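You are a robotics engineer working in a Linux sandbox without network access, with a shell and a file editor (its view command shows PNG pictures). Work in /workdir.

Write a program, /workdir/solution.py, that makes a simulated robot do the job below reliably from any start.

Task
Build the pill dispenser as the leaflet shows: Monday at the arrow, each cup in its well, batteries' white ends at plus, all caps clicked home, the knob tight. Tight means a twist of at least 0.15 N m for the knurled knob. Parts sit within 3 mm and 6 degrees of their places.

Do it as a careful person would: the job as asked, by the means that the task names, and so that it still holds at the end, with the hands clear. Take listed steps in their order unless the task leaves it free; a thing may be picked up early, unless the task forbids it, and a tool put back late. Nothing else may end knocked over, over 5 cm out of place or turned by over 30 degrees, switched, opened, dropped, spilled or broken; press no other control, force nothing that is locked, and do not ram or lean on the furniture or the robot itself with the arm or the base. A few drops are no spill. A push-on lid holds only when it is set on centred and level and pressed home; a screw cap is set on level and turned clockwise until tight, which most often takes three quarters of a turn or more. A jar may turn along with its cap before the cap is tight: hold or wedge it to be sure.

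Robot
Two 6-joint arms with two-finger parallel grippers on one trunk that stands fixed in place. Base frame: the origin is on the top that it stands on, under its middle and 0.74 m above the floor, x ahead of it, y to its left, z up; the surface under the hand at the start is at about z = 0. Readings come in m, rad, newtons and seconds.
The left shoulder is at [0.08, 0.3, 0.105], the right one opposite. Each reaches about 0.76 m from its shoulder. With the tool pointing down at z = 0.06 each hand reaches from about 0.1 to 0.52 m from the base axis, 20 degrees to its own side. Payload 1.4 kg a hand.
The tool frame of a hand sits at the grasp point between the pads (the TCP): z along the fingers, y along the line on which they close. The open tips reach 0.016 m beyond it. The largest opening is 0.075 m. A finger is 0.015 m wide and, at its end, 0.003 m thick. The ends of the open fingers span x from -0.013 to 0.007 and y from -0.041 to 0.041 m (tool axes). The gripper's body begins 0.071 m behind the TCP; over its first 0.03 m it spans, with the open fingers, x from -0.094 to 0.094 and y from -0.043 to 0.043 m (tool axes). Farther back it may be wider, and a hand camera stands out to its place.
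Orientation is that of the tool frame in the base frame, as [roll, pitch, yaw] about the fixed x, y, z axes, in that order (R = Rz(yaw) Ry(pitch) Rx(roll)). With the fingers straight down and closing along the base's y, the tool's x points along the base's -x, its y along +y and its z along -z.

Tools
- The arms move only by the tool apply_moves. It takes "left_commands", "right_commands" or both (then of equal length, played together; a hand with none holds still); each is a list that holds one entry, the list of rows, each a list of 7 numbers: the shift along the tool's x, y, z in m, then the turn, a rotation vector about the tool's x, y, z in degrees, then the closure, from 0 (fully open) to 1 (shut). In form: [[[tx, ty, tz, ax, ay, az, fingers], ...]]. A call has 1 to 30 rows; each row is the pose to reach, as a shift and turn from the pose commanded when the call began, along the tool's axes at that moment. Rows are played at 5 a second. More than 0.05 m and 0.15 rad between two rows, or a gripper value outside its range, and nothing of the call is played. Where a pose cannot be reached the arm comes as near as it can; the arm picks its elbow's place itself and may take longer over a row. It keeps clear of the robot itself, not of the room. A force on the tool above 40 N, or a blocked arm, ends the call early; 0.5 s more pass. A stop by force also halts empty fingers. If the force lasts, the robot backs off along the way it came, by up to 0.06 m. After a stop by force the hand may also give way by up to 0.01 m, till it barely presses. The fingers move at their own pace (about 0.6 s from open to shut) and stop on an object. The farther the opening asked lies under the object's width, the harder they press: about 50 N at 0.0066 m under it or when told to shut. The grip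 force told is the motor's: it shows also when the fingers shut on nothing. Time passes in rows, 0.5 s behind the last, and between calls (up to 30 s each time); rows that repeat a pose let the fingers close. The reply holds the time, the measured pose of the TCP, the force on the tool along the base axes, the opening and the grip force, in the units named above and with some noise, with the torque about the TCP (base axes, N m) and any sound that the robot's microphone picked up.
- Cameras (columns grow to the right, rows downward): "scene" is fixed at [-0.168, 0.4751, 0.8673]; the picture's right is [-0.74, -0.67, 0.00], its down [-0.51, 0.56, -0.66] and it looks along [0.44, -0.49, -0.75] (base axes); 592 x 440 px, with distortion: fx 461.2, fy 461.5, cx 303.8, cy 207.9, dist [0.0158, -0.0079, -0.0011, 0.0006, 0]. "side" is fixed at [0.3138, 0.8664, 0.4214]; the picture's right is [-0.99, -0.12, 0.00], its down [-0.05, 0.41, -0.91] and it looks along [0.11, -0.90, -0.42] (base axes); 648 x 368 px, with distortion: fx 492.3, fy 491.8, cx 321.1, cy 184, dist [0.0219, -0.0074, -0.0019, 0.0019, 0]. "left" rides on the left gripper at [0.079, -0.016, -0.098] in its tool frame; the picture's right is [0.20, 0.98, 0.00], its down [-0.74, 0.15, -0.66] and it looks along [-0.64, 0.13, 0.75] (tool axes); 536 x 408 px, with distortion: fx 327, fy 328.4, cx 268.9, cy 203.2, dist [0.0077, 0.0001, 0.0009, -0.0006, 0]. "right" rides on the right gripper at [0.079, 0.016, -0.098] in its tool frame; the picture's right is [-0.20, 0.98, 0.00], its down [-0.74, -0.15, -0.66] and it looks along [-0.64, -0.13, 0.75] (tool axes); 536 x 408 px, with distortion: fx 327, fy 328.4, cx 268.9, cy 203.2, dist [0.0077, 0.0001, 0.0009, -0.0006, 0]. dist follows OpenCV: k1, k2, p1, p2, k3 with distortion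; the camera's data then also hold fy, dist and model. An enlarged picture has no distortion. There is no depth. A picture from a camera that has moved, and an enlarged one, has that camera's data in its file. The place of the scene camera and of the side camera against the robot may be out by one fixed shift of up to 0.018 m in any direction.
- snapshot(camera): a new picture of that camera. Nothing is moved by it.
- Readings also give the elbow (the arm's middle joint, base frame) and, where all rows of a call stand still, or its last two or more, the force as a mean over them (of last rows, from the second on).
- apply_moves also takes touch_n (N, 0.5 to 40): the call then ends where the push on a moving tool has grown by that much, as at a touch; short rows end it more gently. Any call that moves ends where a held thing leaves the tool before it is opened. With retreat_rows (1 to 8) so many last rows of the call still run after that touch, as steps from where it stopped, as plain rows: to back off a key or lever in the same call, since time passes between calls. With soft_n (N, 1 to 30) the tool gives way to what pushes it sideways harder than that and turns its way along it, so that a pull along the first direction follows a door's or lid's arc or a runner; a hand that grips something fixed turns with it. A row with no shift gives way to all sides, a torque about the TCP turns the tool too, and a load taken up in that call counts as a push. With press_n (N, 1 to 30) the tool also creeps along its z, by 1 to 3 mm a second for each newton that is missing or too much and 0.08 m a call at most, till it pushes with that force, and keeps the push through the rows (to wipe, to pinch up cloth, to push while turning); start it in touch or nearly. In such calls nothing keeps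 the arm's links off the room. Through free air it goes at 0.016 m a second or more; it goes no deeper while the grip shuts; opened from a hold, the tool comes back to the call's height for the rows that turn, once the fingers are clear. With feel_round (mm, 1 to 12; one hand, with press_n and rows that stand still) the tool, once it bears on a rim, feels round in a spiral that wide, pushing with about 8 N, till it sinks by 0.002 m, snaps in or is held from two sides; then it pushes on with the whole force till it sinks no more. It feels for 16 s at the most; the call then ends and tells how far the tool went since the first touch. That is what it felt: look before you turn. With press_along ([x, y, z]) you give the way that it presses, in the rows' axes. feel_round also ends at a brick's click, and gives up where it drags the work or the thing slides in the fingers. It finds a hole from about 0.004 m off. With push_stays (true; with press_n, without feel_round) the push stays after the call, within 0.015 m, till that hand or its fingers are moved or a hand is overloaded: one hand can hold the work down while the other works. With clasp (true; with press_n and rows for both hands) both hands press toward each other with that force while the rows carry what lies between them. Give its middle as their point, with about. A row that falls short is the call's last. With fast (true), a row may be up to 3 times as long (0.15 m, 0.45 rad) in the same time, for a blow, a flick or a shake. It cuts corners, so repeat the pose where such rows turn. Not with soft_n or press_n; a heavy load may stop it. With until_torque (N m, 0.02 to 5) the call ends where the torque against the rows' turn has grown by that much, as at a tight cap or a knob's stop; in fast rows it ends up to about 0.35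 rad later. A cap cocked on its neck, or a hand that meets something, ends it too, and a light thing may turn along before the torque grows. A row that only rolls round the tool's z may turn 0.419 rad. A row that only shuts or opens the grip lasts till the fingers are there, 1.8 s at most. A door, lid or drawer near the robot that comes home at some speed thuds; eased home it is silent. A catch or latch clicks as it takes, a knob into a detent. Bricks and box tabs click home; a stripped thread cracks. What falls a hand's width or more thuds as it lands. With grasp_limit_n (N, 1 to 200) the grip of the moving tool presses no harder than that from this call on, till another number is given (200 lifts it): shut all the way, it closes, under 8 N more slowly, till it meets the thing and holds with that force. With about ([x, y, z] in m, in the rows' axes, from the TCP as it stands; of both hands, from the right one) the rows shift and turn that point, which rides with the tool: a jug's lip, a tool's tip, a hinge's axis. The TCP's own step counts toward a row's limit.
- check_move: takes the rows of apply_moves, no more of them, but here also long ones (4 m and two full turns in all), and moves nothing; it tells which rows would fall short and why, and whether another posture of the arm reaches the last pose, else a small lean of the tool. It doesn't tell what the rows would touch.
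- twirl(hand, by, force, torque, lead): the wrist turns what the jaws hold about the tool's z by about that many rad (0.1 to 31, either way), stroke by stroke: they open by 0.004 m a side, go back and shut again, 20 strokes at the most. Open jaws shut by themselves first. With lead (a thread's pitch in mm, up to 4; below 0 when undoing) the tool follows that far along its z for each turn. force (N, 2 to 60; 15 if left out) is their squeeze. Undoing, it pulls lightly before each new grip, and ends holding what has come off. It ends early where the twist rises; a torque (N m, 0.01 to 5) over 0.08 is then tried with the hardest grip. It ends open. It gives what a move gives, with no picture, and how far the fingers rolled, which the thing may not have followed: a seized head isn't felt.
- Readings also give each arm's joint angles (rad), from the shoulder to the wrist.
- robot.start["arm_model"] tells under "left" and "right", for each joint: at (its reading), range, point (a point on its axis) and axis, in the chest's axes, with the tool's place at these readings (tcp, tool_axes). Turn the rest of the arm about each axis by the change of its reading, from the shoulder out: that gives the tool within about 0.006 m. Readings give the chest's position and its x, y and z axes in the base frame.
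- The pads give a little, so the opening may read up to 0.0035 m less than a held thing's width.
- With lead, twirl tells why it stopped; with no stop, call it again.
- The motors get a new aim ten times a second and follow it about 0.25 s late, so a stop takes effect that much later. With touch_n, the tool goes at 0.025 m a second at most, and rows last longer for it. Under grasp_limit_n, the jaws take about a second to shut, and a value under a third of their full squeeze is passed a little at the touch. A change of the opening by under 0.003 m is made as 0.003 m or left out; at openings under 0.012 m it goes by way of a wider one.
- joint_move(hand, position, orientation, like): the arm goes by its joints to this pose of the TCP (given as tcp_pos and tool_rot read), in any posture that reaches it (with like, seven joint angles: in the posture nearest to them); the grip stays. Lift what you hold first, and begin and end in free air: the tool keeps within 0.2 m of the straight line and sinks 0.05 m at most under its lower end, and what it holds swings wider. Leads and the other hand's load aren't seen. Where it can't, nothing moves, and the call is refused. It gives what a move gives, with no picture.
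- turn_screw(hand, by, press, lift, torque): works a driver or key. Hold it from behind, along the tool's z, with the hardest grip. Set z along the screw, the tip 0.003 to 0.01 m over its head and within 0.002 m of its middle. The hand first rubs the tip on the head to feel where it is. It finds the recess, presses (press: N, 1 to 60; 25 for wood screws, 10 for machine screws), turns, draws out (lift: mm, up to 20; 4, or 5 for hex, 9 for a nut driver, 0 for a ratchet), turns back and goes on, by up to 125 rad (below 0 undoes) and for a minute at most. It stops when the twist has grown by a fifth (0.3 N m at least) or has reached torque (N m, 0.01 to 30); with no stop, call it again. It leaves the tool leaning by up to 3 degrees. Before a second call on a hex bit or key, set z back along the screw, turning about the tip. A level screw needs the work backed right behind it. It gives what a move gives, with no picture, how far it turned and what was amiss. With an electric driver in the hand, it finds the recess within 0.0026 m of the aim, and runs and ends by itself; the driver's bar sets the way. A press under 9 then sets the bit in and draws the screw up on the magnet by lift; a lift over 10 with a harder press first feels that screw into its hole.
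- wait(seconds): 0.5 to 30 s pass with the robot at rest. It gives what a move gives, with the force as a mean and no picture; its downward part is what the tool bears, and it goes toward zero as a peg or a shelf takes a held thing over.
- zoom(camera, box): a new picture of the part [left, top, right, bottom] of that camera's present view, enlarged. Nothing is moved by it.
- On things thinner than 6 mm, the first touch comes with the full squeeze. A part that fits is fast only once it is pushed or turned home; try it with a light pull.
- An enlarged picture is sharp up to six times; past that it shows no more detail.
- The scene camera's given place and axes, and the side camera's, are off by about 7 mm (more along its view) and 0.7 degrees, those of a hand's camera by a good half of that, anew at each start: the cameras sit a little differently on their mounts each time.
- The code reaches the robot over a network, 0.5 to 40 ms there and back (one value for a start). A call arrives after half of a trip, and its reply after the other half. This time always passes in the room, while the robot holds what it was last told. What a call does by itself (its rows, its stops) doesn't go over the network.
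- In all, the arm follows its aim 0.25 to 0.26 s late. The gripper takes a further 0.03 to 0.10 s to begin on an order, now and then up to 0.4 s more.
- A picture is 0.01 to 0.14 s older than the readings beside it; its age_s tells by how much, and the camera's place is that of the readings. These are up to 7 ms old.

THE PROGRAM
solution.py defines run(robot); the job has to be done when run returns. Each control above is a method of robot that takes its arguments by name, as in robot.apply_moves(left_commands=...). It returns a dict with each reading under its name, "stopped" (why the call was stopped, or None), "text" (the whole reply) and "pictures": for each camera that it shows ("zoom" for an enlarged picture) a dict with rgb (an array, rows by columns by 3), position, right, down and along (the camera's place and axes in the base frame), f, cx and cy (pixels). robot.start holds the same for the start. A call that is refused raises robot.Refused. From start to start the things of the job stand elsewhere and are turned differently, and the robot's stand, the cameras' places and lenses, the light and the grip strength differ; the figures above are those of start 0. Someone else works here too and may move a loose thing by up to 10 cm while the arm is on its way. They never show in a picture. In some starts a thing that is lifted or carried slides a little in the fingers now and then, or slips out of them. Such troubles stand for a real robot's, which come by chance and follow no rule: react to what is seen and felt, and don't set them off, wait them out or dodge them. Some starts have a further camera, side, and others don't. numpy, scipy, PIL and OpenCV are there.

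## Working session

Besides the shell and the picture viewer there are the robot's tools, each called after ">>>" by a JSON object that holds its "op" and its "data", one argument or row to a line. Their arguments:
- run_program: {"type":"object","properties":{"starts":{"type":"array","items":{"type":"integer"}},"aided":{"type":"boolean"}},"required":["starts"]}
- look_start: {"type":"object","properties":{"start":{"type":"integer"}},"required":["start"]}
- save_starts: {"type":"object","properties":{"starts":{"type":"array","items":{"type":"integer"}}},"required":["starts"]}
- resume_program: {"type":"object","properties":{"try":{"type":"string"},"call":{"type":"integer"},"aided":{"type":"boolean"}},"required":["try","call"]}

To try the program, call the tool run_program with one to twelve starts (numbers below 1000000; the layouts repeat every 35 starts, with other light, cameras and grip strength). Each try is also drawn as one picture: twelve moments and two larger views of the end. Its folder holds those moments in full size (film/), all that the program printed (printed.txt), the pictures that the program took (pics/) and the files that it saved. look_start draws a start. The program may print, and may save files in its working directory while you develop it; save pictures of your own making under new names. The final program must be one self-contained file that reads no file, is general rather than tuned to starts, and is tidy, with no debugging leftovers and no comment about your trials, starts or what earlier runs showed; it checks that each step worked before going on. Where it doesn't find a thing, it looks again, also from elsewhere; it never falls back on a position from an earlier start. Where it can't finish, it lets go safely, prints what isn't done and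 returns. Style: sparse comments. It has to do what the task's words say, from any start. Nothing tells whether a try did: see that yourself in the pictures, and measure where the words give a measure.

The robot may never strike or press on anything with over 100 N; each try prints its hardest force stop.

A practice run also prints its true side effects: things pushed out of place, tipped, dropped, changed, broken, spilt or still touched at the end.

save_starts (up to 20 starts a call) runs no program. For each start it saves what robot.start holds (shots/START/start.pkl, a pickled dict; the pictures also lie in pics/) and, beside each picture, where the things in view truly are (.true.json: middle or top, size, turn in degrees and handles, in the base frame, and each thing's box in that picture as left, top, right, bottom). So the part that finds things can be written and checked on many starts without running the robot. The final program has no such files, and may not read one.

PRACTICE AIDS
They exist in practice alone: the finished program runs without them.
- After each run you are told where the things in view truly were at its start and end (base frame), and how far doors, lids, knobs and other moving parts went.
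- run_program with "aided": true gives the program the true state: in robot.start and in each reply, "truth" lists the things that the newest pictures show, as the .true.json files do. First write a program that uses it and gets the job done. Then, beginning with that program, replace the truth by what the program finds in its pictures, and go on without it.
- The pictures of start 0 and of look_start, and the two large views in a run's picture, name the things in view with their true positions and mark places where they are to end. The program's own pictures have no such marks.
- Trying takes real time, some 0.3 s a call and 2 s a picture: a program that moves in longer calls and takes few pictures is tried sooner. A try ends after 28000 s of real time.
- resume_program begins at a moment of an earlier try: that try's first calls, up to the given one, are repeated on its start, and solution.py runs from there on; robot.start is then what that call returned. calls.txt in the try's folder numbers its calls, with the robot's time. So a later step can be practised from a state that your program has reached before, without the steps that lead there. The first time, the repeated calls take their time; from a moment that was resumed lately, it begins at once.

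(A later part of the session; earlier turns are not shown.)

View /workdir/v/m1.png

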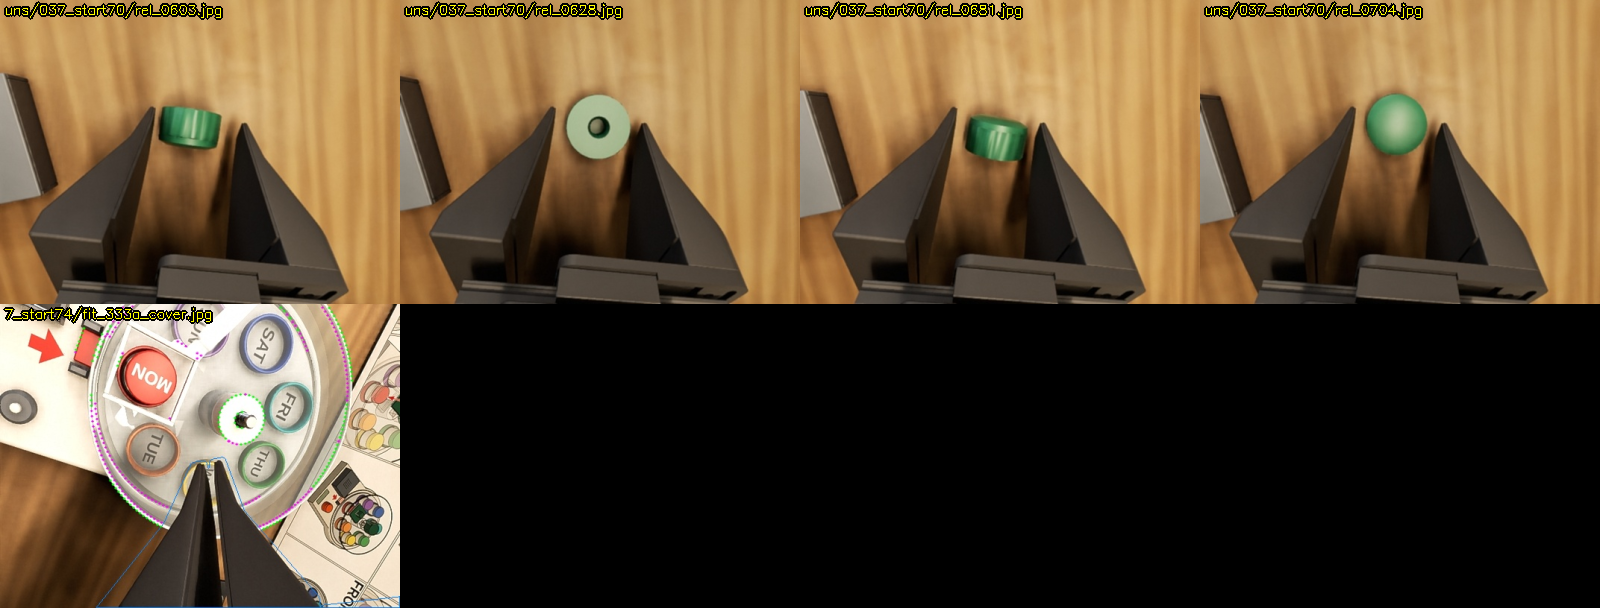

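>>> {"op": "run_program", "data": {
  "starts": [105,106,109,110,111,112,114,118,120,122,123,125]
}}

```text
start 105: the program ran to its end; ended at 1223 s after 1764 calls; force stops 0; side effects: none; picture: runs/038_start105/film.png
truly, at the start (base frame, m): dispenser base middle [0.36, -0.08, 0.05], turned -90.0 degrees; monday dose cup middle [0.221, -0.29, 0.016], turned 18.0 degrees; tuesday dose cup middle [0.146, -0.115, 0.016], turned -148.0 degrees; wednesday dose cup middle [0.205, -0.412, 0.016], turned 9.0 degrees; thursday dose cup middle [0.369, -0.247, 0.016], turned -166.0 degrees; friday dose cup middle [0.142, -0.291, 0.016], turned -119.0 degrees; saturday dose cup middle [0.316, -0.409, 0.016], turned -12.0 degrees; sunday dose cup middle [0.199, -0.237, 0.016], turned -107.0 degrees; cup wheel middle [0.415, 0.145, 0.015], turned -50.0 degrees; dispenser cover middle [0.493, -0.46, 0.029], turned -97.0 degrees; cover washer middle [0.447, -0.222, 0.013], turned -119.0 degrees; dispenser battery middle [0.179, 0.205, 0.007], turned -22.0 degrees; dispenser battery middle [0.573, 0.308, 0.007], turned -62.0 degrees; battery hatch middle [0.255, 0.165, 0.011], turned -90.0 degrees; alarm lens middle [0.295, 0.334, 0.012], turned -140.0 degrees; window lid middle [0.149, 0.037, 0.012], turned -173.0 degrees
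truly, at the end (base frame, m): dispenser base middle [0.361, -0.08, 0.05], turned -90.0 degrees; monday dose cup middle [0.345, -0.08, 0.05], turned 139.0 degrees; tuesday dose cup middle [0.367, -0.123, 0.05], turned -87.0 degrees; wednesday dose cup middle [0.414, -0.133, 0.05], turned 109.0 degrees; thursday dose cup middle [0.45, -0.103, 0.05], turned -96.0 degrees; friday dose cup middle [0.451, -0.054, 0.05], turned -159.0 degrees; saturday dose cup middle [0.413, -0.025, 0.05], turned 95.0 degrees; sunday dose cup middle [0.366, -0.036, 0.05], turned -46.0 degrees; cup wheel middle [0.401, -0.079, 0.045], turned -89.0 degrees; dispenser cover middle [0.394, -0.08, 0.057], turned -91.0 degrees; dispenser battery middle [0.279, -0.044, 0.037], turned -90.0 degrees; dispenser battery middle [0.25, -0.044, 0.038], turned -89.0 degrees; battery hatch middle [0.265, -0.044, 0.038], turned -90.0 degrees; alarm lens middle [0.279, -0.13, 0.04], turned 60.0 degrees; window lid middle [0.345, -0.079, 0.082], turned 89.0 degrees; knurled knob middle [0.401, -0.08, 0.098], turned 17.0 degrees

start 106: the program ran to its end; ended at 1114 s after 1705 calls; force stops 0; side effects: none; picture: runs/038_start106/film.png
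truly, at the start (base frame, m): dispenser base middle [0.349, 0.111, 0.05], turned -86.0 degrees; monday dose cup middle [0.316, -0.125, 0.016], turned -79.0 degrees; tuesday dose cup middle [0.13, -0.012, 0.016], turned 58.0 degrees; wednesday dose cup middle [0.217, -0.091, 0.016], turned -120.0 degrees; thursday dose cup middle [0.381, -0.035, 0.016], turned -106.0 degrees; friday dose cup middle [0.162, -0.098, 0.016], turned -84.0 degrees; saturday dose cup middle [0.221, -0.219, 0.016], turned 143.0 degrees; sunday dose cup middle [0.32, -0.057, 0.016], turned 101.0 degrees; cup wheel middle [0.407, 0.377, 0.015], turned -67.0 degrees; dispenser cover middle [0.521, -0.225, 0.029], turned -28.0 degrees; dispenser battery middle [0.14, 0.088, 0.007], turned 110.0 degrees; dispenser battery middle [0.181, 0.579, 0.007], turned 55.0 degrees; battery hatch middle [0.25, 0.386, 0.011], turned -12.0 degrees; alarm lens middle [0.172, 0.306, 0.012], turned -86.0 degrees; window lid middle [0.186, 0.485, 0.012], turned -72.0 degrees; knurled knob middle [0.432, 0.585, 0.01], turned -126.0 degrees
truly, at the end (base frame, m): dispenser base middle [0.349, 0.111, 0.05], turned -86.0 degrees; monday dose cup middle [0.333, 0.111, 0.05], turned -115.0 degrees; tuesday dose cup middle [0.357, 0.069, 0.05], turned 121.0 degrees; wednesday dose cup middle [0.404, 0.06, 0.05], turned -137.0 degrees; thursday dose cup middle [0.44, 0.092, 0.05], turned -73.0 degrees; friday dose cup middle [0.437, 0.141, 0.05], turned -40.0 degrees; saturday dose cup middle [0.399, 0.168, 0.05], turned -44.0 degrees; sunday dose cup middle [0.353, 0.155, 0.05], turned 54.0 degrees; cup wheel middle [0.389, 0.114, 0.045], turned -87.0 degrees; dispenser cover middle [0.383, 0.113, 0.057],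 turned -87.0 degrees; dispenser battery middle [0.236, 0.14, 0.037], turned -86.0 degrees; dispenser battery middle [0.265, 0.142, 0.037], turned -86.0 degrees; battery hatch middle [0.251, 0.141, 0.038], turned -86.0 degrees; alarm lens middle [0.27, 0.056, 0.04], turned 57.0 degrees; window lid middle [0.334, 0.111, 0.082], turned -87.0 degrees; knurled knob middle [0.389, 0.114, 0.098], turned 112.0 degrees

start 109: the program ran to its end; ended at 1095 s after 1586 calls; force stops 0; side effects: none; picture: runs/038_start109/film.png
truly, at the start (base frame, m): dispenser base middle [0.36, 0.12, 0.05], turned -90.0 degrees; monday dose cup middle [0.399, -0.151, 0.016], turned 115.0 degrees; tuesday dose cup middle [0.134, 0.169, 0.016], turned 152.0 degrees; wednesday dose cup middle [0.284, -0.236, 0.016], turned -31.0 degrees; thursday dose cup middle [0.255, -0.017, 0.016], turned -100.0 degrees; friday dose cup middle [0.115, -0.005, 0.016], turned -83.0 degrees; saturday dose cup middle [0.204, -0.176, 0.016], turned -106.0 degrees; sunday dose cup middle [0.26, -0.071, 0.016], turned -124.0 degrees; cup wheel middle [0.398, 0.351, 0.015], turned -53.0 degrees; dispenser cover middle [0.56, -0.262, 0.029], turned 151.0 degrees; cover washer middle [0.481, -0.056, 0.013], turned -84.0 degrees; dispenser battery middle [0.14, 0.249, 0.007], turned 131.0 degrees; dispenser battery middle [0.225, 0.29, 0.007], turned 146.0 degrees; battery hatch middle [0.106, 0.507, 0.011], turned 126.0 degrees; alarm lens middle [0.146, 0.421, 0.012], turned 109.0 degrees; window lid middle [0.34, 0.532, 0.012], turned 116.0 degrees
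truly, at the end (base frame, m): dispenser base middle [0.36, 0.12, 0.05], turned -90.0 degrees; monday dose cup middle [0.345, 0.123, 0.05], turned 144.0 degrees; tuesday dose cup middle [0.363, 0.079, 0.05], turned 80.0 degrees; wednesday dose cup middle [0.409, 0.066, 0.05], turned 76.0 degrees; thursday dose cup middle [0.449, 0.093, 0.05], turned -73.0 degrees; friday dose cup middle [0.451, 0.142, 0.05], turned -56.0 degrees; saturday dose cup middle [0.415, 0.173, 0.05], turned -4.0 degrees; sunday dose cup middle [0.368, 0.165, 0.05], turned -37.0 degrees; cup wheel middle [0.4, 0.12, 0.045], turned -93.0 degrees; dispenser cover middle [0.393, 0.12, 0.057], turned -90.0 degrees; cover washer middle [0.4, 0.121, 0.087], turned -98.0 degrees; dispenser battery middle [0.249, 0.156, 0.037], turned -90.0 degrees; dispenser battery middle [0.278, 0.156, 0.037], turned -90.0 degrees; battery hatch middle [0.264, 0.156, 0.038], turned -90.0 degrees; alarm lens middle [0.278, 0.07, 0.04], turned 177.0 degrees; window lid middle [0.344, 0.119, 0.082], turned 90.0 degrees

start 110: the program ran to its end; ended at 1090 s after 1587 calls; force stops 0; side effects: none; picture: runs/038_start110/film.png
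truly, at the start (base frame, m): dispenser base middle [0.339, -0.184, 0.05], turned -84.0 degrees; monday dose cup middle [0.236, -0.411, 0.016], turned -46.0 degrees; tuesday dose cup middle [0.146, -0.277, 0.016], turned -104.0 degrees; wednesday dose cup middle [0.128, -0.441, 0.016], turned -58.0 degrees; thursday dose cup middle [0.367, -0.369, 0.016], turned -87.0 degrees; friday dose cup middle [0.202, -0.355, 0.016], turned -11.0 degrees; saturday dose cup middle [0.287, -0.538, 0.016], turned -129.0 degrees; sunday dose cup middle [0.302, -0.353, 0.016], turned -91.0 degrees; cup wheel middle [0.398, 0.043, 0.015], turned 179.0 degrees; dispenser cover middle [0.466, -0.544, 0.029], turned 90.0 degrees; cover washer middle [0.434, -0.372, 0.013], turned -70.0 degrees; dispenser battery middle [0.255, 0.034, 0.007], turned 179.0 degrees; dispenser battery middle [0.089, 0.118, 0.007], turned -154.0 degrees; battery hatch middle [0.118, -0.071, 0.011], turned 162.0 degrees; alarm lens middle [0.321, 0.179, 0.012], turned -36.0 degrees; window lid middle [0.312, 0.283, 0.012], turned -122.0 degrees
truly, at the end (base frame, m): dispenser base middle [0.307, -0.147, 0.05], turned -83.0 degrees; monday dose cup middle [0.292, -0.149, 0.05], turned 71.0 degrees; tuesday dose cup middle [0.318, -0.189, 0.05], turned 53.0 degrees; wednesday dose cup middle [0.365, -0.194, 0.05], turned -41.0 degrees; thursday dose cup middle [0.399, -0.16, 0.05], turned -50.0 degrees; friday dose cup middle [0.393, -0.112, 0.05], turned 86.0 degrees; saturday dose cup middle [0.352, -0.087, 0.05], turned -41.0 degrees; sunday dose cup middle [0.307, -0.104, 0.05], turned -43.0 degrees; cup wheel middle [0.346, -0.142, 0.045], turned -83.0 degrees; dispenser cover middle [0.34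, -0.143, 0.057], turned -83.0 degrees; cover washer middle [0.346, -0.142, 0.087], turned -38.0 degrees; dispenser battery middle [0.222, -0.121, 0.037], turned -83.0 degrees; dispenser battery middle [0.193, -0.125, 0.037], turned -83.0 degrees; battery hatch middle [0.207, -0.123, 0.038], turned 97.0 degrees; alarm lens middle [0.232, -0.207, 0.04], turned -169.0 degrees; window lid middle [0.291, -0.149, 0.082], turned 97.0 degrees

start 111: the program ran to its end; ended at 1292 s after 1778 calls; force stops 0; side effects: none; picture: runs/038_start111/film.png
truly, at the start (base frame, m): dispenser base middle [0.36, -0.072, 0.05], turned -92.0 degrees; monday dose cup middle [0.338, -0.351, 0.016], turned -166.0 degrees; tuesday dose cup middle [0.221, -0.295, 0.016], turned 70.0 degrees; wednesday dose cup middle [0.231, -0.476, 0.016], turned 87.0 degrees; thursday dose cup middle [0.374, -0.247, 0.016], turned -80.0 degrees; friday dose cup middle [0.247, -0.385, 0.016], turned 27.0 degrees; saturday dose cup middle [0.354, -0.453, 0.016], turned 174.0 degrees; sunday dose cup middle [0.306, -0.255, 0.016], turned 98.0 degrees; cup wheel middle [0.372, 0.155, 0.015], turned -103.0 degrees; dispenser cover middle [0.536, -0.395, 0.029], turned 109.0 degrees; cover washer middle [0.451, -0.216, 0.013], turned -92.0 degrees; dispenser battery middle [0.228, 0.089, 0.007], turned -178.0 degrees; dispenser battery middle [0.183, -0.145, 0.007], turned 123.0 degrees; battery hatch middle [0.131, 0.016, 0.011], turned -97.0 degrees; alarm lens middle [0.143, 0.256, 0.012], turned -46.0 degrees; window lid middle [0.125, 0.163, 0.012], turned -27.0 degrees
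truly, at the end (base frame, m): dispenser base middle [0.361, -0.071, 0.05], turned -92.0 degrees; monday dose cup middle [0.345, -0.071, 0.05], turned -88.0 degrees; tuesday dose cup middle [0.365, -0.115, 0.05], turned 98.0 degrees; wednesday dose cup middle [0.411, -0.126, 0.05], turned 88.0 degrees; thursday dose cup middle [0.45, -0.097, 0.05], turned -22.0 degrees; friday dose cup middle [0.452, -0.049, 0.05], turned 97.0 degrees; saturday dose cup middle [0.415, -0.019, 0.05], turned -116.0 degrees; sunday dose cup middle [0.367, -0.028, 0.05], turned 127.0 degrees; cup wheel middle [0.401, -0.072, 0.045], turned -92.0 degrees; dispenser cover middle [0.394, -0.072, 0.057], turned -91.0 degrees; cover washer middle [0.4, -0.072, 0.087], turned -63.0 degrees; dispenser battery middle [0.28, -0.033, 0.037], turned -91.0 degrees; battery hatch middle [0.266, -0.032, 0.038], turned -91.0 degrees; alarm lens middle [0.278, -0.119, 0.04], turned 131.0 degrees; window lid middle [0.345, -0.071, 0.082], turned 178.0 degrees; knurled knob middle [0.401, -0.072, 0.098], turned -142.0 degrees

start 112: the program ran to its end; ended at 1222 s after 1916 calls; force stops 0; side effects: none; picture: runs/038_start112/film.png
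truly, at the start (base frame, m): dispenser base middle [0.357, 0.119, 0.05], turned -89.0 degrees; monday dose cup middle [0.238, -0.022, 0.016], turned -75.0 degrees; tuesday dose cup middle [0.106, 0.137, 0.016], turned 148.0 degrees; wednesday dose cup middle [0.147, -0.203, 0.016], turned -72.0 degrees; thursday dose cup middle [0.379, -0.032, 0.016], turned -97.0 degrees; friday dose cup middle [0.177, -0.072, 0.016], turned -55.0 degrees; saturday dose cup middle [0.322, -0.244, 0.016], turned 93.0 degrees; sunday dose cup middle [0.299, -0.054, 0.016], turned 74.0 degrees; cup wheel middle [0.415, 0.345, 0.015], turned -50.0 degrees; dispenser cover middle [0.491, -0.209, 0.029], turned -80.0 degrees; cover washer middle [0.453, -0.056, 0.013], turned -73.0 degrees; dispenser battery middle [0.127, 0.464, 0.007], turned -128.0 degrees; dispenser battery middle [0.115, 0.208, 0.007], turned -74.0 degrees; battery hatch middle [0.304, 0.535, 0.011], turned 45.0 degrees; alarm lens middle [0.426, 0.605, 0.012], turned -171.0 degrees; window lid middle [0.197, 0.384, 0.012], turned 15.0 degrees
truly, at the end (base frame, m): dispenser base middle [0.357, 0.119, 0.05], turned -90.0 degrees; monday dose cup middle [0.342, 0.119, 0.05], turned -36.0 degrees; tuesday dose cup middle [0.362, 0.076, 0.05], turned 86.0 degrees; wednesday dose cup middle [0.409, 0.065, 0.05], turned 86.0 degrees; thursday dose cup middle [0.447, 0.095, 0.05], turned -78.0 degrees; friday dose cup middle [0.448, 0.144, 0.05], turned -6.0 degrees; saturday dose cup middle [0.41, 0.174, 0.05], turned 164.0 degrees; sunday dose cup middle [0.363, 0.163, 0.05], turned 156.0 degrees; cup wheel middle [0.397, 0.119, 0.045], turned -90.0 degrees; dispenser cover middle [0.39, 0.119, 0.057], turned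 -90.0 degrees; battery hatch middle [0.261, 0.155, 0.038], turned -90.0 degrees; alarm lens middle [0.275, 0.069, 0.04], turned -41.0 degrees; window lid middle [0.341, 0.119, 0.082], turned -90.0 degrees; knurled knob middle [0.397, 0.119, 0.098], turned 175.0 degrees; new walker wheel middle [0.255, 0.72, 0.017], turned -90.0 degrees; washer rest middle [0.453, -0.056, 0.006], turned -73.0 degrees

start 114: the program ran to its end; ended at 374 s after 420 calls; force stops 0; side effects: none; picture: runs/038_start114/film.png
truly, at the start (base frame, m): dispenser base middle [0.36, -0.08, 0.05], turned -90.0 degrees; monday dose cup middle [0.356, -0.3, 0.016], turned 87.0 degrees; tuesday dose cup middle [0.172, -0.216, 0.016], turned 26.0 degrees; wednesday dose cup middle [0.231, -0.332, 0.016], turned -100.0 degrees; thursday dose cup middle [0.385, -0.236, 0.016], turned -119.0 degrees; friday dose cup middle [0.178, -0.279, 0.016], turned -142.0 degrees; saturday dose cup middle [0.201, -0.402, 0.016], turned 92.0 degrees; sunday dose cup middle [0.301, -0.261, 0.016], turned -84.0 degrees; cup wheel middle [0.415, 0.145, 0.015], turned -50.0 degrees; dispenser cover middle [0.494, -0.408, 0.029], turned 11.0 degrees; cover washer middle [0.456, -0.222, 0.013], turned -67.0 degrees; dispenser battery middle [0.127, -0.185, 0.007], turned 86.0 degrees; dispenser battery middle [0.265, 0.209, 0.007], turned 87.0 degrees; battery hatch middle [0.025, 0.141, 0.011], turned 89.0 degrees; alarm lens middle [0.355, 0.353, 0.012], turned -156.0 degrees; window lid middle [0.137, 0.039, 0.012], turned 168.0 degrees
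truly, at the end (base frame, m): dispenser base middle [0.36, -0.08, 0.05], turned -90.0 degrees; monday dose cup middle [0.356, -0.3, 0.016], turned 87.0 degrees; tuesday dose cup middle [0.172, -0.216, 0.016], turned 26.0 degrees; wednesday dose cup middle [0.231, -0.332, 0.016], turned -100.0 degrees; thursday dose cup middle [0.385, -0.236, 0.016], turned -119.0 degrees; friday dose cup middle [0.178, -0.279, 0.016], turned -142.0 degrees; saturday dose cup middle [0.201, -0.402, 0.016], turned 92.0 degrees; sunday dose cup middle [0.301, -0.261, 0.016], turned -84.0 degrees; cup wheel middle [0.415, 0.145, 0.015], turned -50.0 degrees; dispenser cover middle [0.494, -0.408, 0.029], turned 11.0 degrees; cover washer middle [0.456, -0.222, 0.013], turned -67.0 degrees; dispenser battery middle [0.278, -0.044, 0.037], turned -90.0 degrees; dispenser battery middle [0.249, -0.044, 0.037], turned -90.0 degrees; battery hatch middle [0.025, 0.141, 0.011], turned 89.0 degrees; alarm lens middle [0.278, -0.13, 0.04], turned 43.0 degrees; window lid middle [0.137, 0.039, 0.012], turned 168.0 degrees
Gave up, as no clear way. Not done: fit the battery hatch, fit the cup wheel, fit the Wednesday cup, fit the Tuesday cup, fit the Monday cup, fit the Sunday cup, fit the Saturday cup, fit the Friday cup, fit the Thursday cup, fit the cover, fit the washer, fit the knob, tighten the knob, fit the window lid
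The hands are not clear, as no clear way.

start 118: the program ran to its end; ended at 1403 s after 2112 calls; force stops 0; side effects: none; picture: runs/038_start118/film.png
truly, at the start (base frame, m): dispenser base middle [0.36, -0.08, 0.05], turned -90.0 degrees; monday dose cup middle [0.238, -0.347, 0.016], turned -80.0 degrees; tuesday dose cup middle [0.163, -0.284, 0.016], turned -6.0 degrees; wednesday dose cup middle [0.11, -0.439, 0.016], turned -73.0 degrees; thursday dose cup middle [0.383, -0.227, 0.016], turned 161.0 degrees; friday dose cup middle [0.231, -0.233, 0.016], turned -58.0 degrees; saturday dose cup middle [0.234, -0.401, 0.016], turned -67.0 degrees; sunday dose cup middle [0.328, -0.236, 0.016], turned -166.0 degrees; cup wheel middle [0.374, 0.161, 0.015], turned -81.0 degrees; dispenser cover middle [0.498, -0.461, 0.029], turned 51.0 degrees; cover washer middle [0.478, -0.239, 0.013], turned -111.0 degrees; dispenser battery middle [0.115, 0.066, 0.007], turned -54.0 degrees; dispenser battery middle [0.147, -0.085, 0.007], turned 38.0 degrees; battery hatch middle [0.171, 0.192, 0.011], turned -176.0 degrees; alarm lens middle [0.338, 0.345, 0.012], turned 177.0 degrees; window lid middle [0.14, -0.007, 0.012], turned -43.0 degrees
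truly, at the end (base frame, m): dispenser base middle [0.361, -0.079, 0.05], turned -89.0 degrees; monday dose cup middle [0.346, -0.078, 0.05], turned 80.0 degrees; tuesday dose cup middle [0.366, -0.121, 0.05], turned -176.0 degrees; wednesday dose cup middle [0.412, -0.133, 0.05], turned 56.0 degrees; thursday dose cup middle [0.45, -0.103, 0.05], turned -160.0 degrees; friday dose cup middle [0.451, -0.055, 0.05], turned -30.0 degrees; saturday dose cup middle [0.414, -0.024, 0.05], turned 22.0 degrees; sunday dose cup middle [0.367, -0.034, 0.05], turned -136.0 degrees; cup wheel middle [0.401, -0.079, 0.045], turned -91.0 degrees; dispenser cover middle [0.394, -0.079, 0.057], turned -90.0 degrees; cover washer middle [0.401, -0.079, 0.087], turned -82.0 degrees; dispenser battery middle [0.279, -0.044, 0.037], turned -89.0 degrees; dispenser battery middle [0.25, -0.044, 0.037], turned -89.0 degrees; battery hatch middle [0.265, -0.044, 0.038], turned 91.0 degrees; alarm lens middle [0.28, -0.13, 0.04], turned 17.0 degrees; window lid middle [0.345, -0.079, 0.082], turned -89.0 degrees

start 120: the program ran to its end; ended at 993 s after 1508 calls; force stops 0; side effects: none; picture: runs/038_start120/film.png
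truly, at the start (base frame, m): dispenser base middle [0.322, -0.332, 0.05], turned -92.0 degrees; monday dose cup middle [0.25, -0.63, 0.016], turned 125.0 degrees; tuesday dose cup middle [0.202, -0.517, 0.016], turned 114.0 degrees; wednesday dose cup middle [0.194, -0.728, 0.016], turned 85.0 degrees; thursday dose cup middle [0.333, -0.539, 0.016], turned -131.0 degrees; friday dose cup middle [0.025, -0.467, 0.016], turned -5.0 degrees; saturday dose cup middle [0.313, -0.747, 0.016], turned 78.0 degrees; sunday dose cup middle [0.282, -0.461, 0.016], turned -7.0 degrees; cup wheel middle [0.339, -0.095, 0.015], turned 177.0 degrees; dispenser cover middle [0.493, -0.709, 0.029], turned 4.0 degrees; cover washer middle [0.424, -0.488, 0.013], turned -92.0 degrees; dispenser battery middle [0.138, -0.411, 0.007], turned 26.0 degrees; dispenser battery middle [0.142, 0.041, 0.007], turned -124.0 degrees; battery hatch middle [0.172, -0.055, 0.011], turned 170.0 degrees; alarm lens middle [0.324, 0.076, 0.012], turned 101.0 degrees; window lid middle [0.132, -0.137, 0.012], turned -6.0 degrees
truly, at the end (base frame, m): dispenser base middle [0.304, -0.278, 0.05], turned -91.0 degrees; monday dose cup middle [0.288, -0.277, 0.05], turned -107.0 degrees; tuesday dose cup middle [0.308, -0.321, 0.05], turned 161.0 degrees; wednesday dose cup middle [0.354, -0.333, 0.05], turned 122.0 degrees; thursday dose cup middle [0.393, -0.305, 0.05], turned -113.0 degrees; friday dose cup middle [0.394, -0.256, 0.05], turned 53.0 degrees; saturday dose cup middle [0.359, -0.225, 0.05], turned 105.0 degrees; sunday dose cup middle [0.311, -0.235, 0.05], turned 101.0 degrees; cup wheel middle [0.344, -0.279, 0.045], turned -92.0 degrees; dispenser cover middle [0.338, -0.279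, 0.057], turned -91.0 degrees; cover washer middle [0.344, -0.279, 0.087], turned -56.0 degrees; dispenser battery middle [0.223, -0.241, 0.037], turned -92.0 degrees; dispenser battery middle [0.194, -0.24, 0.037], turned -91.0 degrees; battery hatch middle [0.209, -0.24, 0.038], turned -91.0 degrees; alarm lens middle [0.221, -0.326, 0.04], turned -1.0 degrees; window lid middle [0.288, -0.278, 0.082], turned -1.0 degrees

start 122: the program ran to its end; ended at 1226 s after 1777 calls; force stops 0; side effects: none; picture: runs/038_start122/film.png
truly, at the start (base frame, m): dispenser base middle [0.36, -0.18, 0.05], turned -90.0 degrees; monday dose cup middle [0.259, -0.448, 0.016], turned -91.0 degrees; tuesday dose cup middle [0.142, -0.257, 0.016], turned 107.0 degrees; wednesday dose cup middle [0.161, -0.46, 0.016], turned 157.0 degrees; thursday dose cup middle [0.395, -0.311, 0.016], turned 71.0 degrees; friday dose cup middle [0.132, -0.351, 0.016], turned -136.0 degrees; saturday dose cup middle [0.308, -0.511, 0.016], turned -139.0 degrees; sunday dose cup middle [0.288, -0.362, 0.016], turned -83.0 degrees; cup wheel middle [0.415, 0.045, 0.015], turned -50.0 degrees; dispenser cover middle [0.493, -0.541, 0.029], turned -98.0 degrees; cover washer middle [0.444, -0.383, 0.013], turned -54.0 degrees; dispenser battery middle [0.178, -0.158, 0.007], turned 19.0 degrees; dispenser battery middle [0.279, 0.015, 0.007], turned -74.0 degrees; battery hatch middle [0.162, 0.166, 0.011], turned 98.0 degrees; alarm lens middle [0.322, 0.232, 0.012], turned 86.0 degrees; window lid middle [0.194, 0.005, 0.012], turned -49.0 degrees
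truly, at the end (base frame, m): dispenser base middle [0.36, -0.18, 0.05], turned -90.0 degrees; monday dose cup middle [0.345, -0.18, 0.05], turned 19.0 degrees; tuesday dose cup middle [0.366, -0.223, 0.05], turned -113.0 degrees; wednesday dose cup middle [0.413, -0.234, 0.05], turned -113.0 degrees; thursday dose cup middle [0.451, -0.204, 0.05], turned 171.0 degrees; friday dose cup middle [0.45, -0.155, 0.05], turned -175.0 degrees; saturday dose cup middle [0.412, -0.126, 0.05], turned -69.0 degrees; sunday dose cup middle [0.366, -0.137, 0.05], turned -32.0 degrees; cup wheel middle [0.4, -0.18, 0.045], turned -90.0 degrees; dispenser cover middle [0.394, -0.18, 0.057], turned -90.0 degrees; cover washer middle [0.4, -0.18, 0.087], turned -20.0 degrees; dispenser battery middle [0.278, -0.144, 0.037], turned -90.0 degrees; dispenser battery middle [0.249, -0.144, 0.037], turned -90.0 degrees; battery hatch middle [0.264, -0.144, 0.038], turned 90.0 degrees; alarm lens middle [0.278, -0.23, 0.04], turned 117.0 degrees; window lid middle [0.345, -0.181, 0.082], turned -89.0 degrees

start 123: the program ran to its end; ended at 1201 s after 1726 calls; force stops 0; side effects: none; picture: runs/038_start123/film.png
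truly, at the start (base frame, m): dispenser base middle [0.31, -0.13, 0.05], turned -90.0 degrees; monday dose cup middle [0.283, -0.368, 0.016], turned -2.0 degrees; tuesday dose cup middle [0.133, -0.22, 0.016], turned -55.0 degrees; wednesday dose cup middle [0.079, -0.538, 0.016], turned -24.0 degrees; thursday dose cup middle [0.339, -0.285, 0.016], turned -88.0 degrees; friday dose cup middle [0.301, -0.431, 0.016], turned 133.0 degrees; saturday dose cup middle [0.255, -0.488, 0.016], turned 152.0 degrees; sunday dose cup middle [0.16, -0.289, 0.016], turned -85.0 degrees; cup wheel middle [0.285, 0.144, 0.015], turned -47.0 degrees; dispenser cover middle [0.469, -0.511, 0.029], turned 153.0 degrees; cover washer middle [0.412, -0.285, 0.013], turned -63.0 degrees; dispenser battery middle [0.119, -0.025, 0.007], turned 148.0 degrees; battery hatch middle [0.076, -0.141, 0.011], turned 42.0 degrees; alarm lens middle [0.112, 0.14, 0.012], turned 4.0 degrees; window lid middle [0.302, 0.316, 0.012], turned -42.0 degrees; knurled knob middle [0.535, 0.217, 0.01], turned 21.0 degrees
truly, at the end (base frame, m): dispenser base middle [0.311, -0.129, 0.05], turned -89.0 degrees; monday dose cup middle [0.295, -0.127, 0.05], turned 137.0 degrees; tuesday dose cup middle [0.315, -0.171, 0.05], turned -81.0 degrees; wednesday dose cup middle [0.361, -0.183, 0.05], turned -136.0 degrees; thursday dose cup middle [0.4, -0.154, 0.05], turned -41.0 degrees; friday dose cup middle [0.402, -0.106, 0.05], turned -168.0 degrees; saturday dose cup middle [0.364, -0.075, 0.05], turned -88.0 degrees; sunday dose cup middle [0.317, -0.084, 0.05], turned 104.0 degrees; cup wheel middle [0.351, -0.128, 0.045], turned -92.0 degrees; dispenser cover middle [0.344, -0.129, 0.057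], turned -90.0 degrees; dispenser battery middle [0.229, -0.094, 0.037], turned -88.0 degrees; battery hatch middle [0.214, -0.094, 0.038], turned 91.0 degrees; alarm lens middle [0.23, -0.18, 0.04], turned 68.0 degrees; window lid middle [0.295, -0.129, 0.082], turned -180.0 degrees; knurled knob middle [0.351, -0.128, 0.098], turned -45.0 degrees; new walker wheel middle [0.205, 0.47, 0.017], turned -90.0 degrees

start 125: the program ran to its end; ended at 1560 s after 2286 calls; force stops 0; side effects: none; picture: runs/038_start125/film.png
truly, at the start (base frame, m): dispenser base middle [0.371, -0.019, 0.05], turned -92.0 degrees; monday dose cup middle [0.376, -0.247, 0.016], turned -122.0 degrees; tuesday dose cup middle [0.191, -0.252, 0.016], turned -81.0 degrees; wednesday dose cup middle [0.246, -0.462, 0.016], turned -161.0 degrees; thursday dose cup middle [0.284, -0.181, 0.016], turned -28.0 degrees; friday dose cup middle [0.101, -0.14, 0.016], turned -156.0 degrees; saturday dose cup middle [0.295, -0.314, 0.016], turned -47.0 degrees; sunday dose cup middle [0.179, -0.058, 0.016], turned -84.0 degrees; cup wheel middle [0.413, 0.201, 0.015], turned 80.0 degrees; dispenser cover middle [0.561, -0.372, 0.029], turned -36.0 degrees; cover washer middle [0.487, -0.15, 0.013], turned -89.0 degrees; dispenser battery middle [0.276, 0.161, 0.007], turned 122.0 degrees; dispenser battery middle [0.18, -0.121, 0.007], turned 93.0 degrees; battery hatch middle [0.284, 0.378, 0.011], turned 55.0 degrees; alarm lens middle [0.205, 0.214, 0.012], turned -26.0 degrees; window lid middle [0.448, 0.353, 0.012], turned 16.0 degrees
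truly, at the end (base frame, m): dispenser base middle [0.372, -0.018, 0.05], turned -92.0 degrees; monday dose cup middle [0.357, -0.016, 0.05], turned -65.0 degrees; tuesday dose cup middle [0.375, -0.06, 0.05], turned -15.0 degrees; wednesday dose cup middle [0.421, -0.074, 0.05], turned 106.0 degrees; thursday dose cup middle [0.461, -0.046, 0.05], turned 78.0 degrees; friday dose cup middle [0.464, 0.002, 0.05], turned -109.0 degrees; saturday dose cup middle [0.428, 0.034, 0.05], turned 63.0 degrees; sunday dose cup middle [0.38, 0.026, 0.05], turned -106.0 degrees; cup wheel middle [0.412, -0.019, 0.045], turned -93.0 degrees; dispenser cover middle [0.405, -0.019, 0.057], turned -92.0 degrees; dispenser battery middle [0.292, 0.022, 0.037], turned -92.0 degrees; dispenser battery middle [0.263, 0.023, 0.037], turned -92.0 degrees; battery hatch middle [0.277, 0.022, 0.038], turned -92.0 degrees; alarm lens middle [0.288, -0.064, 0.04], turned -89.0 degrees; window lid middle [0.356, -0.017, 0.082], turned -92.0 degrees; knurled knob middle [0.412, -0.019, 0.098], turned 2.0 degrees
```

```bash
cd /workdir; ls runs | tail -15; cat dev/why.sh; dev/why.sh 038 2>&1 | head -120
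```

```text
037_start85
037_start87
037_start90
038_start105
038_start106
038_start109
038_start110
038_start111
038_start112
038_start114
038_start118
038_start120
038_start122
038_start123
038_start125
#!/bin/bash
# usage: why.sh RUNPREFIX
for d in /workdir/runs/$1_*; do echo "=== $(basename $d) $(grep -c '^== state' $d/log.txt) states"; grep "^!!" $d/log.txt | sed 's/persist>//; s/fit_in>//; s/ call [0-9]*//; s/>g>/>/g' | uniq -c | cut -c1-170; grep -A30 "^Traceback" $d/log.txt | grep -v "^ *\^\|^$" | tail -1 | cut -c1-150; done
=== 038_start105 18 states
      3 !! Trouble('something is in the way') set_in>fetch>grasp>approach
      1 !! NoWay('no way past the robot itself') set_in>fetch>grasp>travel
=== 038_start106 18 states
=== 038_start109 18 states
      1 !! Trouble('something is in the way') set_in>fetch>take_anyhow>grasp>approach
      1 !! Trouble('the battery is hidden') set_in>fetch>take_anyhow>grasp>sight_part
=== 038_start110 18 states
=== 038_start111 18 states
      1 !! Trouble("the hand doesn't get to its place") set_in>insert>centre
      1 !! Trouble('something is in the way') set_in>fetch>grasp>approach
=== 038_start112 18 states
      2 !! Trouble('something is in the way') set_in>fetch>take_anyhow>grasp>approach
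      1 !! Trouble('missed the battery') set_in>fetch>take_anyhow>grasp>shut
      1 !! Trouble("the hand doesn't get to its place") set_in>insert>centre
=== 038_start114 4 states
      1 !! Trouble('something is in the way') set_in>fetch>take_anyhow>grasp>approach
      8 !! NoWay('no clear way') set_in>fetch>take_anyhow>makeshift_move>give_way>rest>travel>route
      9 !! NoWay('no clear way') stand_down>rest>travel>route
=== 038_start118 18 states
      1 !! InVain("the battery hatch doesn't go in") set_in>insert
=== 038_start120 18 states
=== 038_start122 18 states
      1 !! Trouble('something is in the way') set_in>fetch>grasp>approach
=== 038_start123 18 states
      1 !! Lost('the Tuesday cup is not where it was') set_in>fetch>grasp>sight_part
      1 !! Trouble('something is in the way') set_in>fetch>grasp>approach
=== 038_start125 18 states
      1 !! Lost('the battery is not where it was') set_in>fetch>grasp>sight_part
      1 !! Lost('the battery is not where it was') set_in>fetch>rise>glide>follow>follow>play
      1 !! Lost('the battery is not where it was') set_in>fetch>grasp>sight_part
      1 !! Lost('the cup wheel is not where it was') set_in>fetch>rise>glide>follow>follow>play
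      1 !! NoWay('out of reach') set_in>insert>approach>lower>glide>follow>follow
      1 !! Trouble("the hand doesn't get to its place") set_in>fetch>grasp>centre
      1 !! InVain("the window lid doesn't go in") set_in>insert
```

```bash
cd /workdir; tail -60 runs/038_start114/log.txt | cut -c1-260
```

```text
  312 lower False to -1.1 [ -0.1   0.4   4.6 | -0.0 -0.2  -0.1] [ 1.8 -2.6  3.8]
  314 grip 0.66 n 35 [ -0.2  -0.1  -0.1 |  0.0 -0.0   0.1] gap 13.1
  314 grip loose 0.69 n 37 [ -1.0   0.1   0.7 |  0.0 -0.1   0.2] gap 13.1
  314 refit base 0.75 n 541 [ -0.4   0.5  -0.7 | -0.1  0.2  -0.0]
    seen rel [  0.5  -0.5   5.2 | -0.1 -0.3  -0.1] 
   [316 apply_moves] heard: snap
  push 12 [  0.4   0.4  -5.5 |  0.4  0.2   0.0]
  done 
== state 1 call 323 t 309
## alarm lens left tilt 20 shunned 0 final True call 325 t 309 real 936 cpu 109
  329 refit alarm lens 0.83 n 100 [ -7.2   1.1  -1.5 | -0.0  0.1   0.0]
  337 lower True to 20.0 [  1.2  -0.1  21.1 | -0.1 -0.2   0.1] [-0.3 -0.5  1.8]
  338 refit alarm lens 0.68 n 148 [ -0.1  -1.1   0.1 | -0.0  0.1   0.0]
  346 lower True to 1.5 [ -0.2   0.1   1.0 |  0.0 -0.0   0.0] [0.7 1.  2. ]
  352 refit alarm lens 0.58 n 95 [  0.4  -0.7  -0.0 | -0.0 -0.0  -0.0]
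  took: gap 27.8 grip vs plan [  1.5  -0.3   0.5 |  0.1 -0.0   0.1]
  359 grip 0.68 n 51 [ -0.0  -0.1   0.0 |  0.0 -0.0  -0.0] gap 27.8
  359 grip loose 0.74 n 51 [ -1.0  -0.1   1.0 |  0.0 -2.5  -0.0] gap 27.8
  359 refit base 0.89 n 426 [  2.5   0.1   0.1 | -0.2  0.1  -0.0]
    seen rel [  0.2  -1.8  79.2 |  0.3  0.3   0.8] 
  371 lower True to 11.0 [ -0.9  -0.8  13.0 | -0.2  0.1  -0.1] [-1.7  3.4 -0.6]
  373 grip 0.62 n 68 [  0.1  -0.0  -0.0 | -0.0 -0.1   0.0] gap 27.8
  373 grip loose 0.64 n 70 [ -0.1  -0.0  -0.2 | -0.0 -2.0   0.0] gap 27.8
  373 refit base 0.80 n 581 [  1.3   1.8  -0.1 |  0.0  0.1   0.3]
    seen rel [  1.9   0.9  13.3 |  0.4 -0.2  -0.3] 
  387 lower False to -4.0 [ -0.8  -0.5   1.0 | -0.1  0.1  -0.1] [ 0.8 -3.2  5.4]
  389 grip 0.64 n 66 [ -0.1  -0.0  -0.1 |  0.0  0.0  -0.0] gap 27.8
  389 grip loose 0.63 n 67 [  0.0  -0.1  -0.3 |  0.0  0.1  -0.0] gap 27.8
  389 refit base 0.80 n 571 [ -0.6  -0.3  -0.4 | -0.0  0.1   0.0]
    seen rel [ -0.2   0.6   1.4 |  0.0 -0.0  -0.0] 
  push 12 [ -0.9  -0.0   0.1 |  0.3  0.2  -0.1]
   [395 apply_moves] heard: snap
  push 18 [ -1.2  -0.1  -1.4 |  0.2 -0.0  -0.1]
  done 
== state 2 call 402 t 353
## makeshift battery hatch right [  1.9  -1.3  22.3 |  6.9 10.0   0.0] yaw -1 (np.float64(0.075), 0.064) shunned 0 call 406
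  410 refit battery hatch 0.64 n 206 [  0.8  -1.4   5.5 |  0.1  0.3  -2.0]
   [415 check_move] right hand would fall short: row 1 (row 1: the arm would meet the robot's body; short by 0.005 m and 0.0 rad; no clear posture reaches the last pose from here; it does with the tool turned by [0.192, 0.175, 0.0] rad about the base axes)
  416 lower False to 18.8 [  0.2  -0.3  29.8 |  0.3 -0.0   0.1] [-0.3  0.7  1.7]
!! Trouble('something is in the way') persist>fit_in>set_in>fetch>take_anyhow>grasp>approach call 416
!! NoWay('no clear way') persist>fit_in>set_in>fetch>take_anyhow>makeshift_move>give_way>rest>travel>route call 420
!! NoWay('no clear way') persist>fit_in>set_in>fetch>take_anyhow>makeshift_move>give_way>rest>travel>route call 420
!! NoWay('no clear way') persist>fit_in>set_in>fetch>take_anyhow>makeshift_move>give_way>rest>travel>route call 420
!! NoWay('no clear way') persist>fit_in>set_in>fetch>take_anyhow>makeshift_move>give_way>rest>travel>route call 420
!! NoWay('no clear way') persist>fit_in>set_in>fetch>take_anyhow>makeshift_move>give_way>rest>travel>route call 420
!! NoWay('no clear way') persist>fit_in>set_in>fetch>take_anyhow>makeshift_move>give_way>rest>travel>route call 420
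!! NoWay('no clear way') persist>fit_in>set_in>fetch>take_anyhow>makeshift_move>give_way>rest>travel>route call 420
!! NoWay('no clear way') persist>fit_in>set_in>fetch>take_anyhow>makeshift_move>give_way>rest>travel>route call 420
GAVE UP
!! NoWay('no clear way') persist>stand_down>rest>travel>route call 420
!! NoWay('no clear way') persist>stand_down>rest>travel>route call 420
!! NoWay('no clear way') persist>stand_down>rest>travel>route call 420
!! NoWay('no clear way') persist>stand_down>rest>travel>route call 420
!! NoWay('no clear way') persist>stand_down>rest>travel>route call 420
!! NoWay('no clear way') persist>stand_down>rest>travel>route call 420
!! NoWay('no clear way') persist>stand_down>rest>travel>route call 420
!! NoWay('no clear way') persist>stand_down>rest>travel>route call 420
!! NoWay('no clear way') persist>stand_down>rest>travel>route call 420
GAVE UP
END real 1208 cpu 239
```

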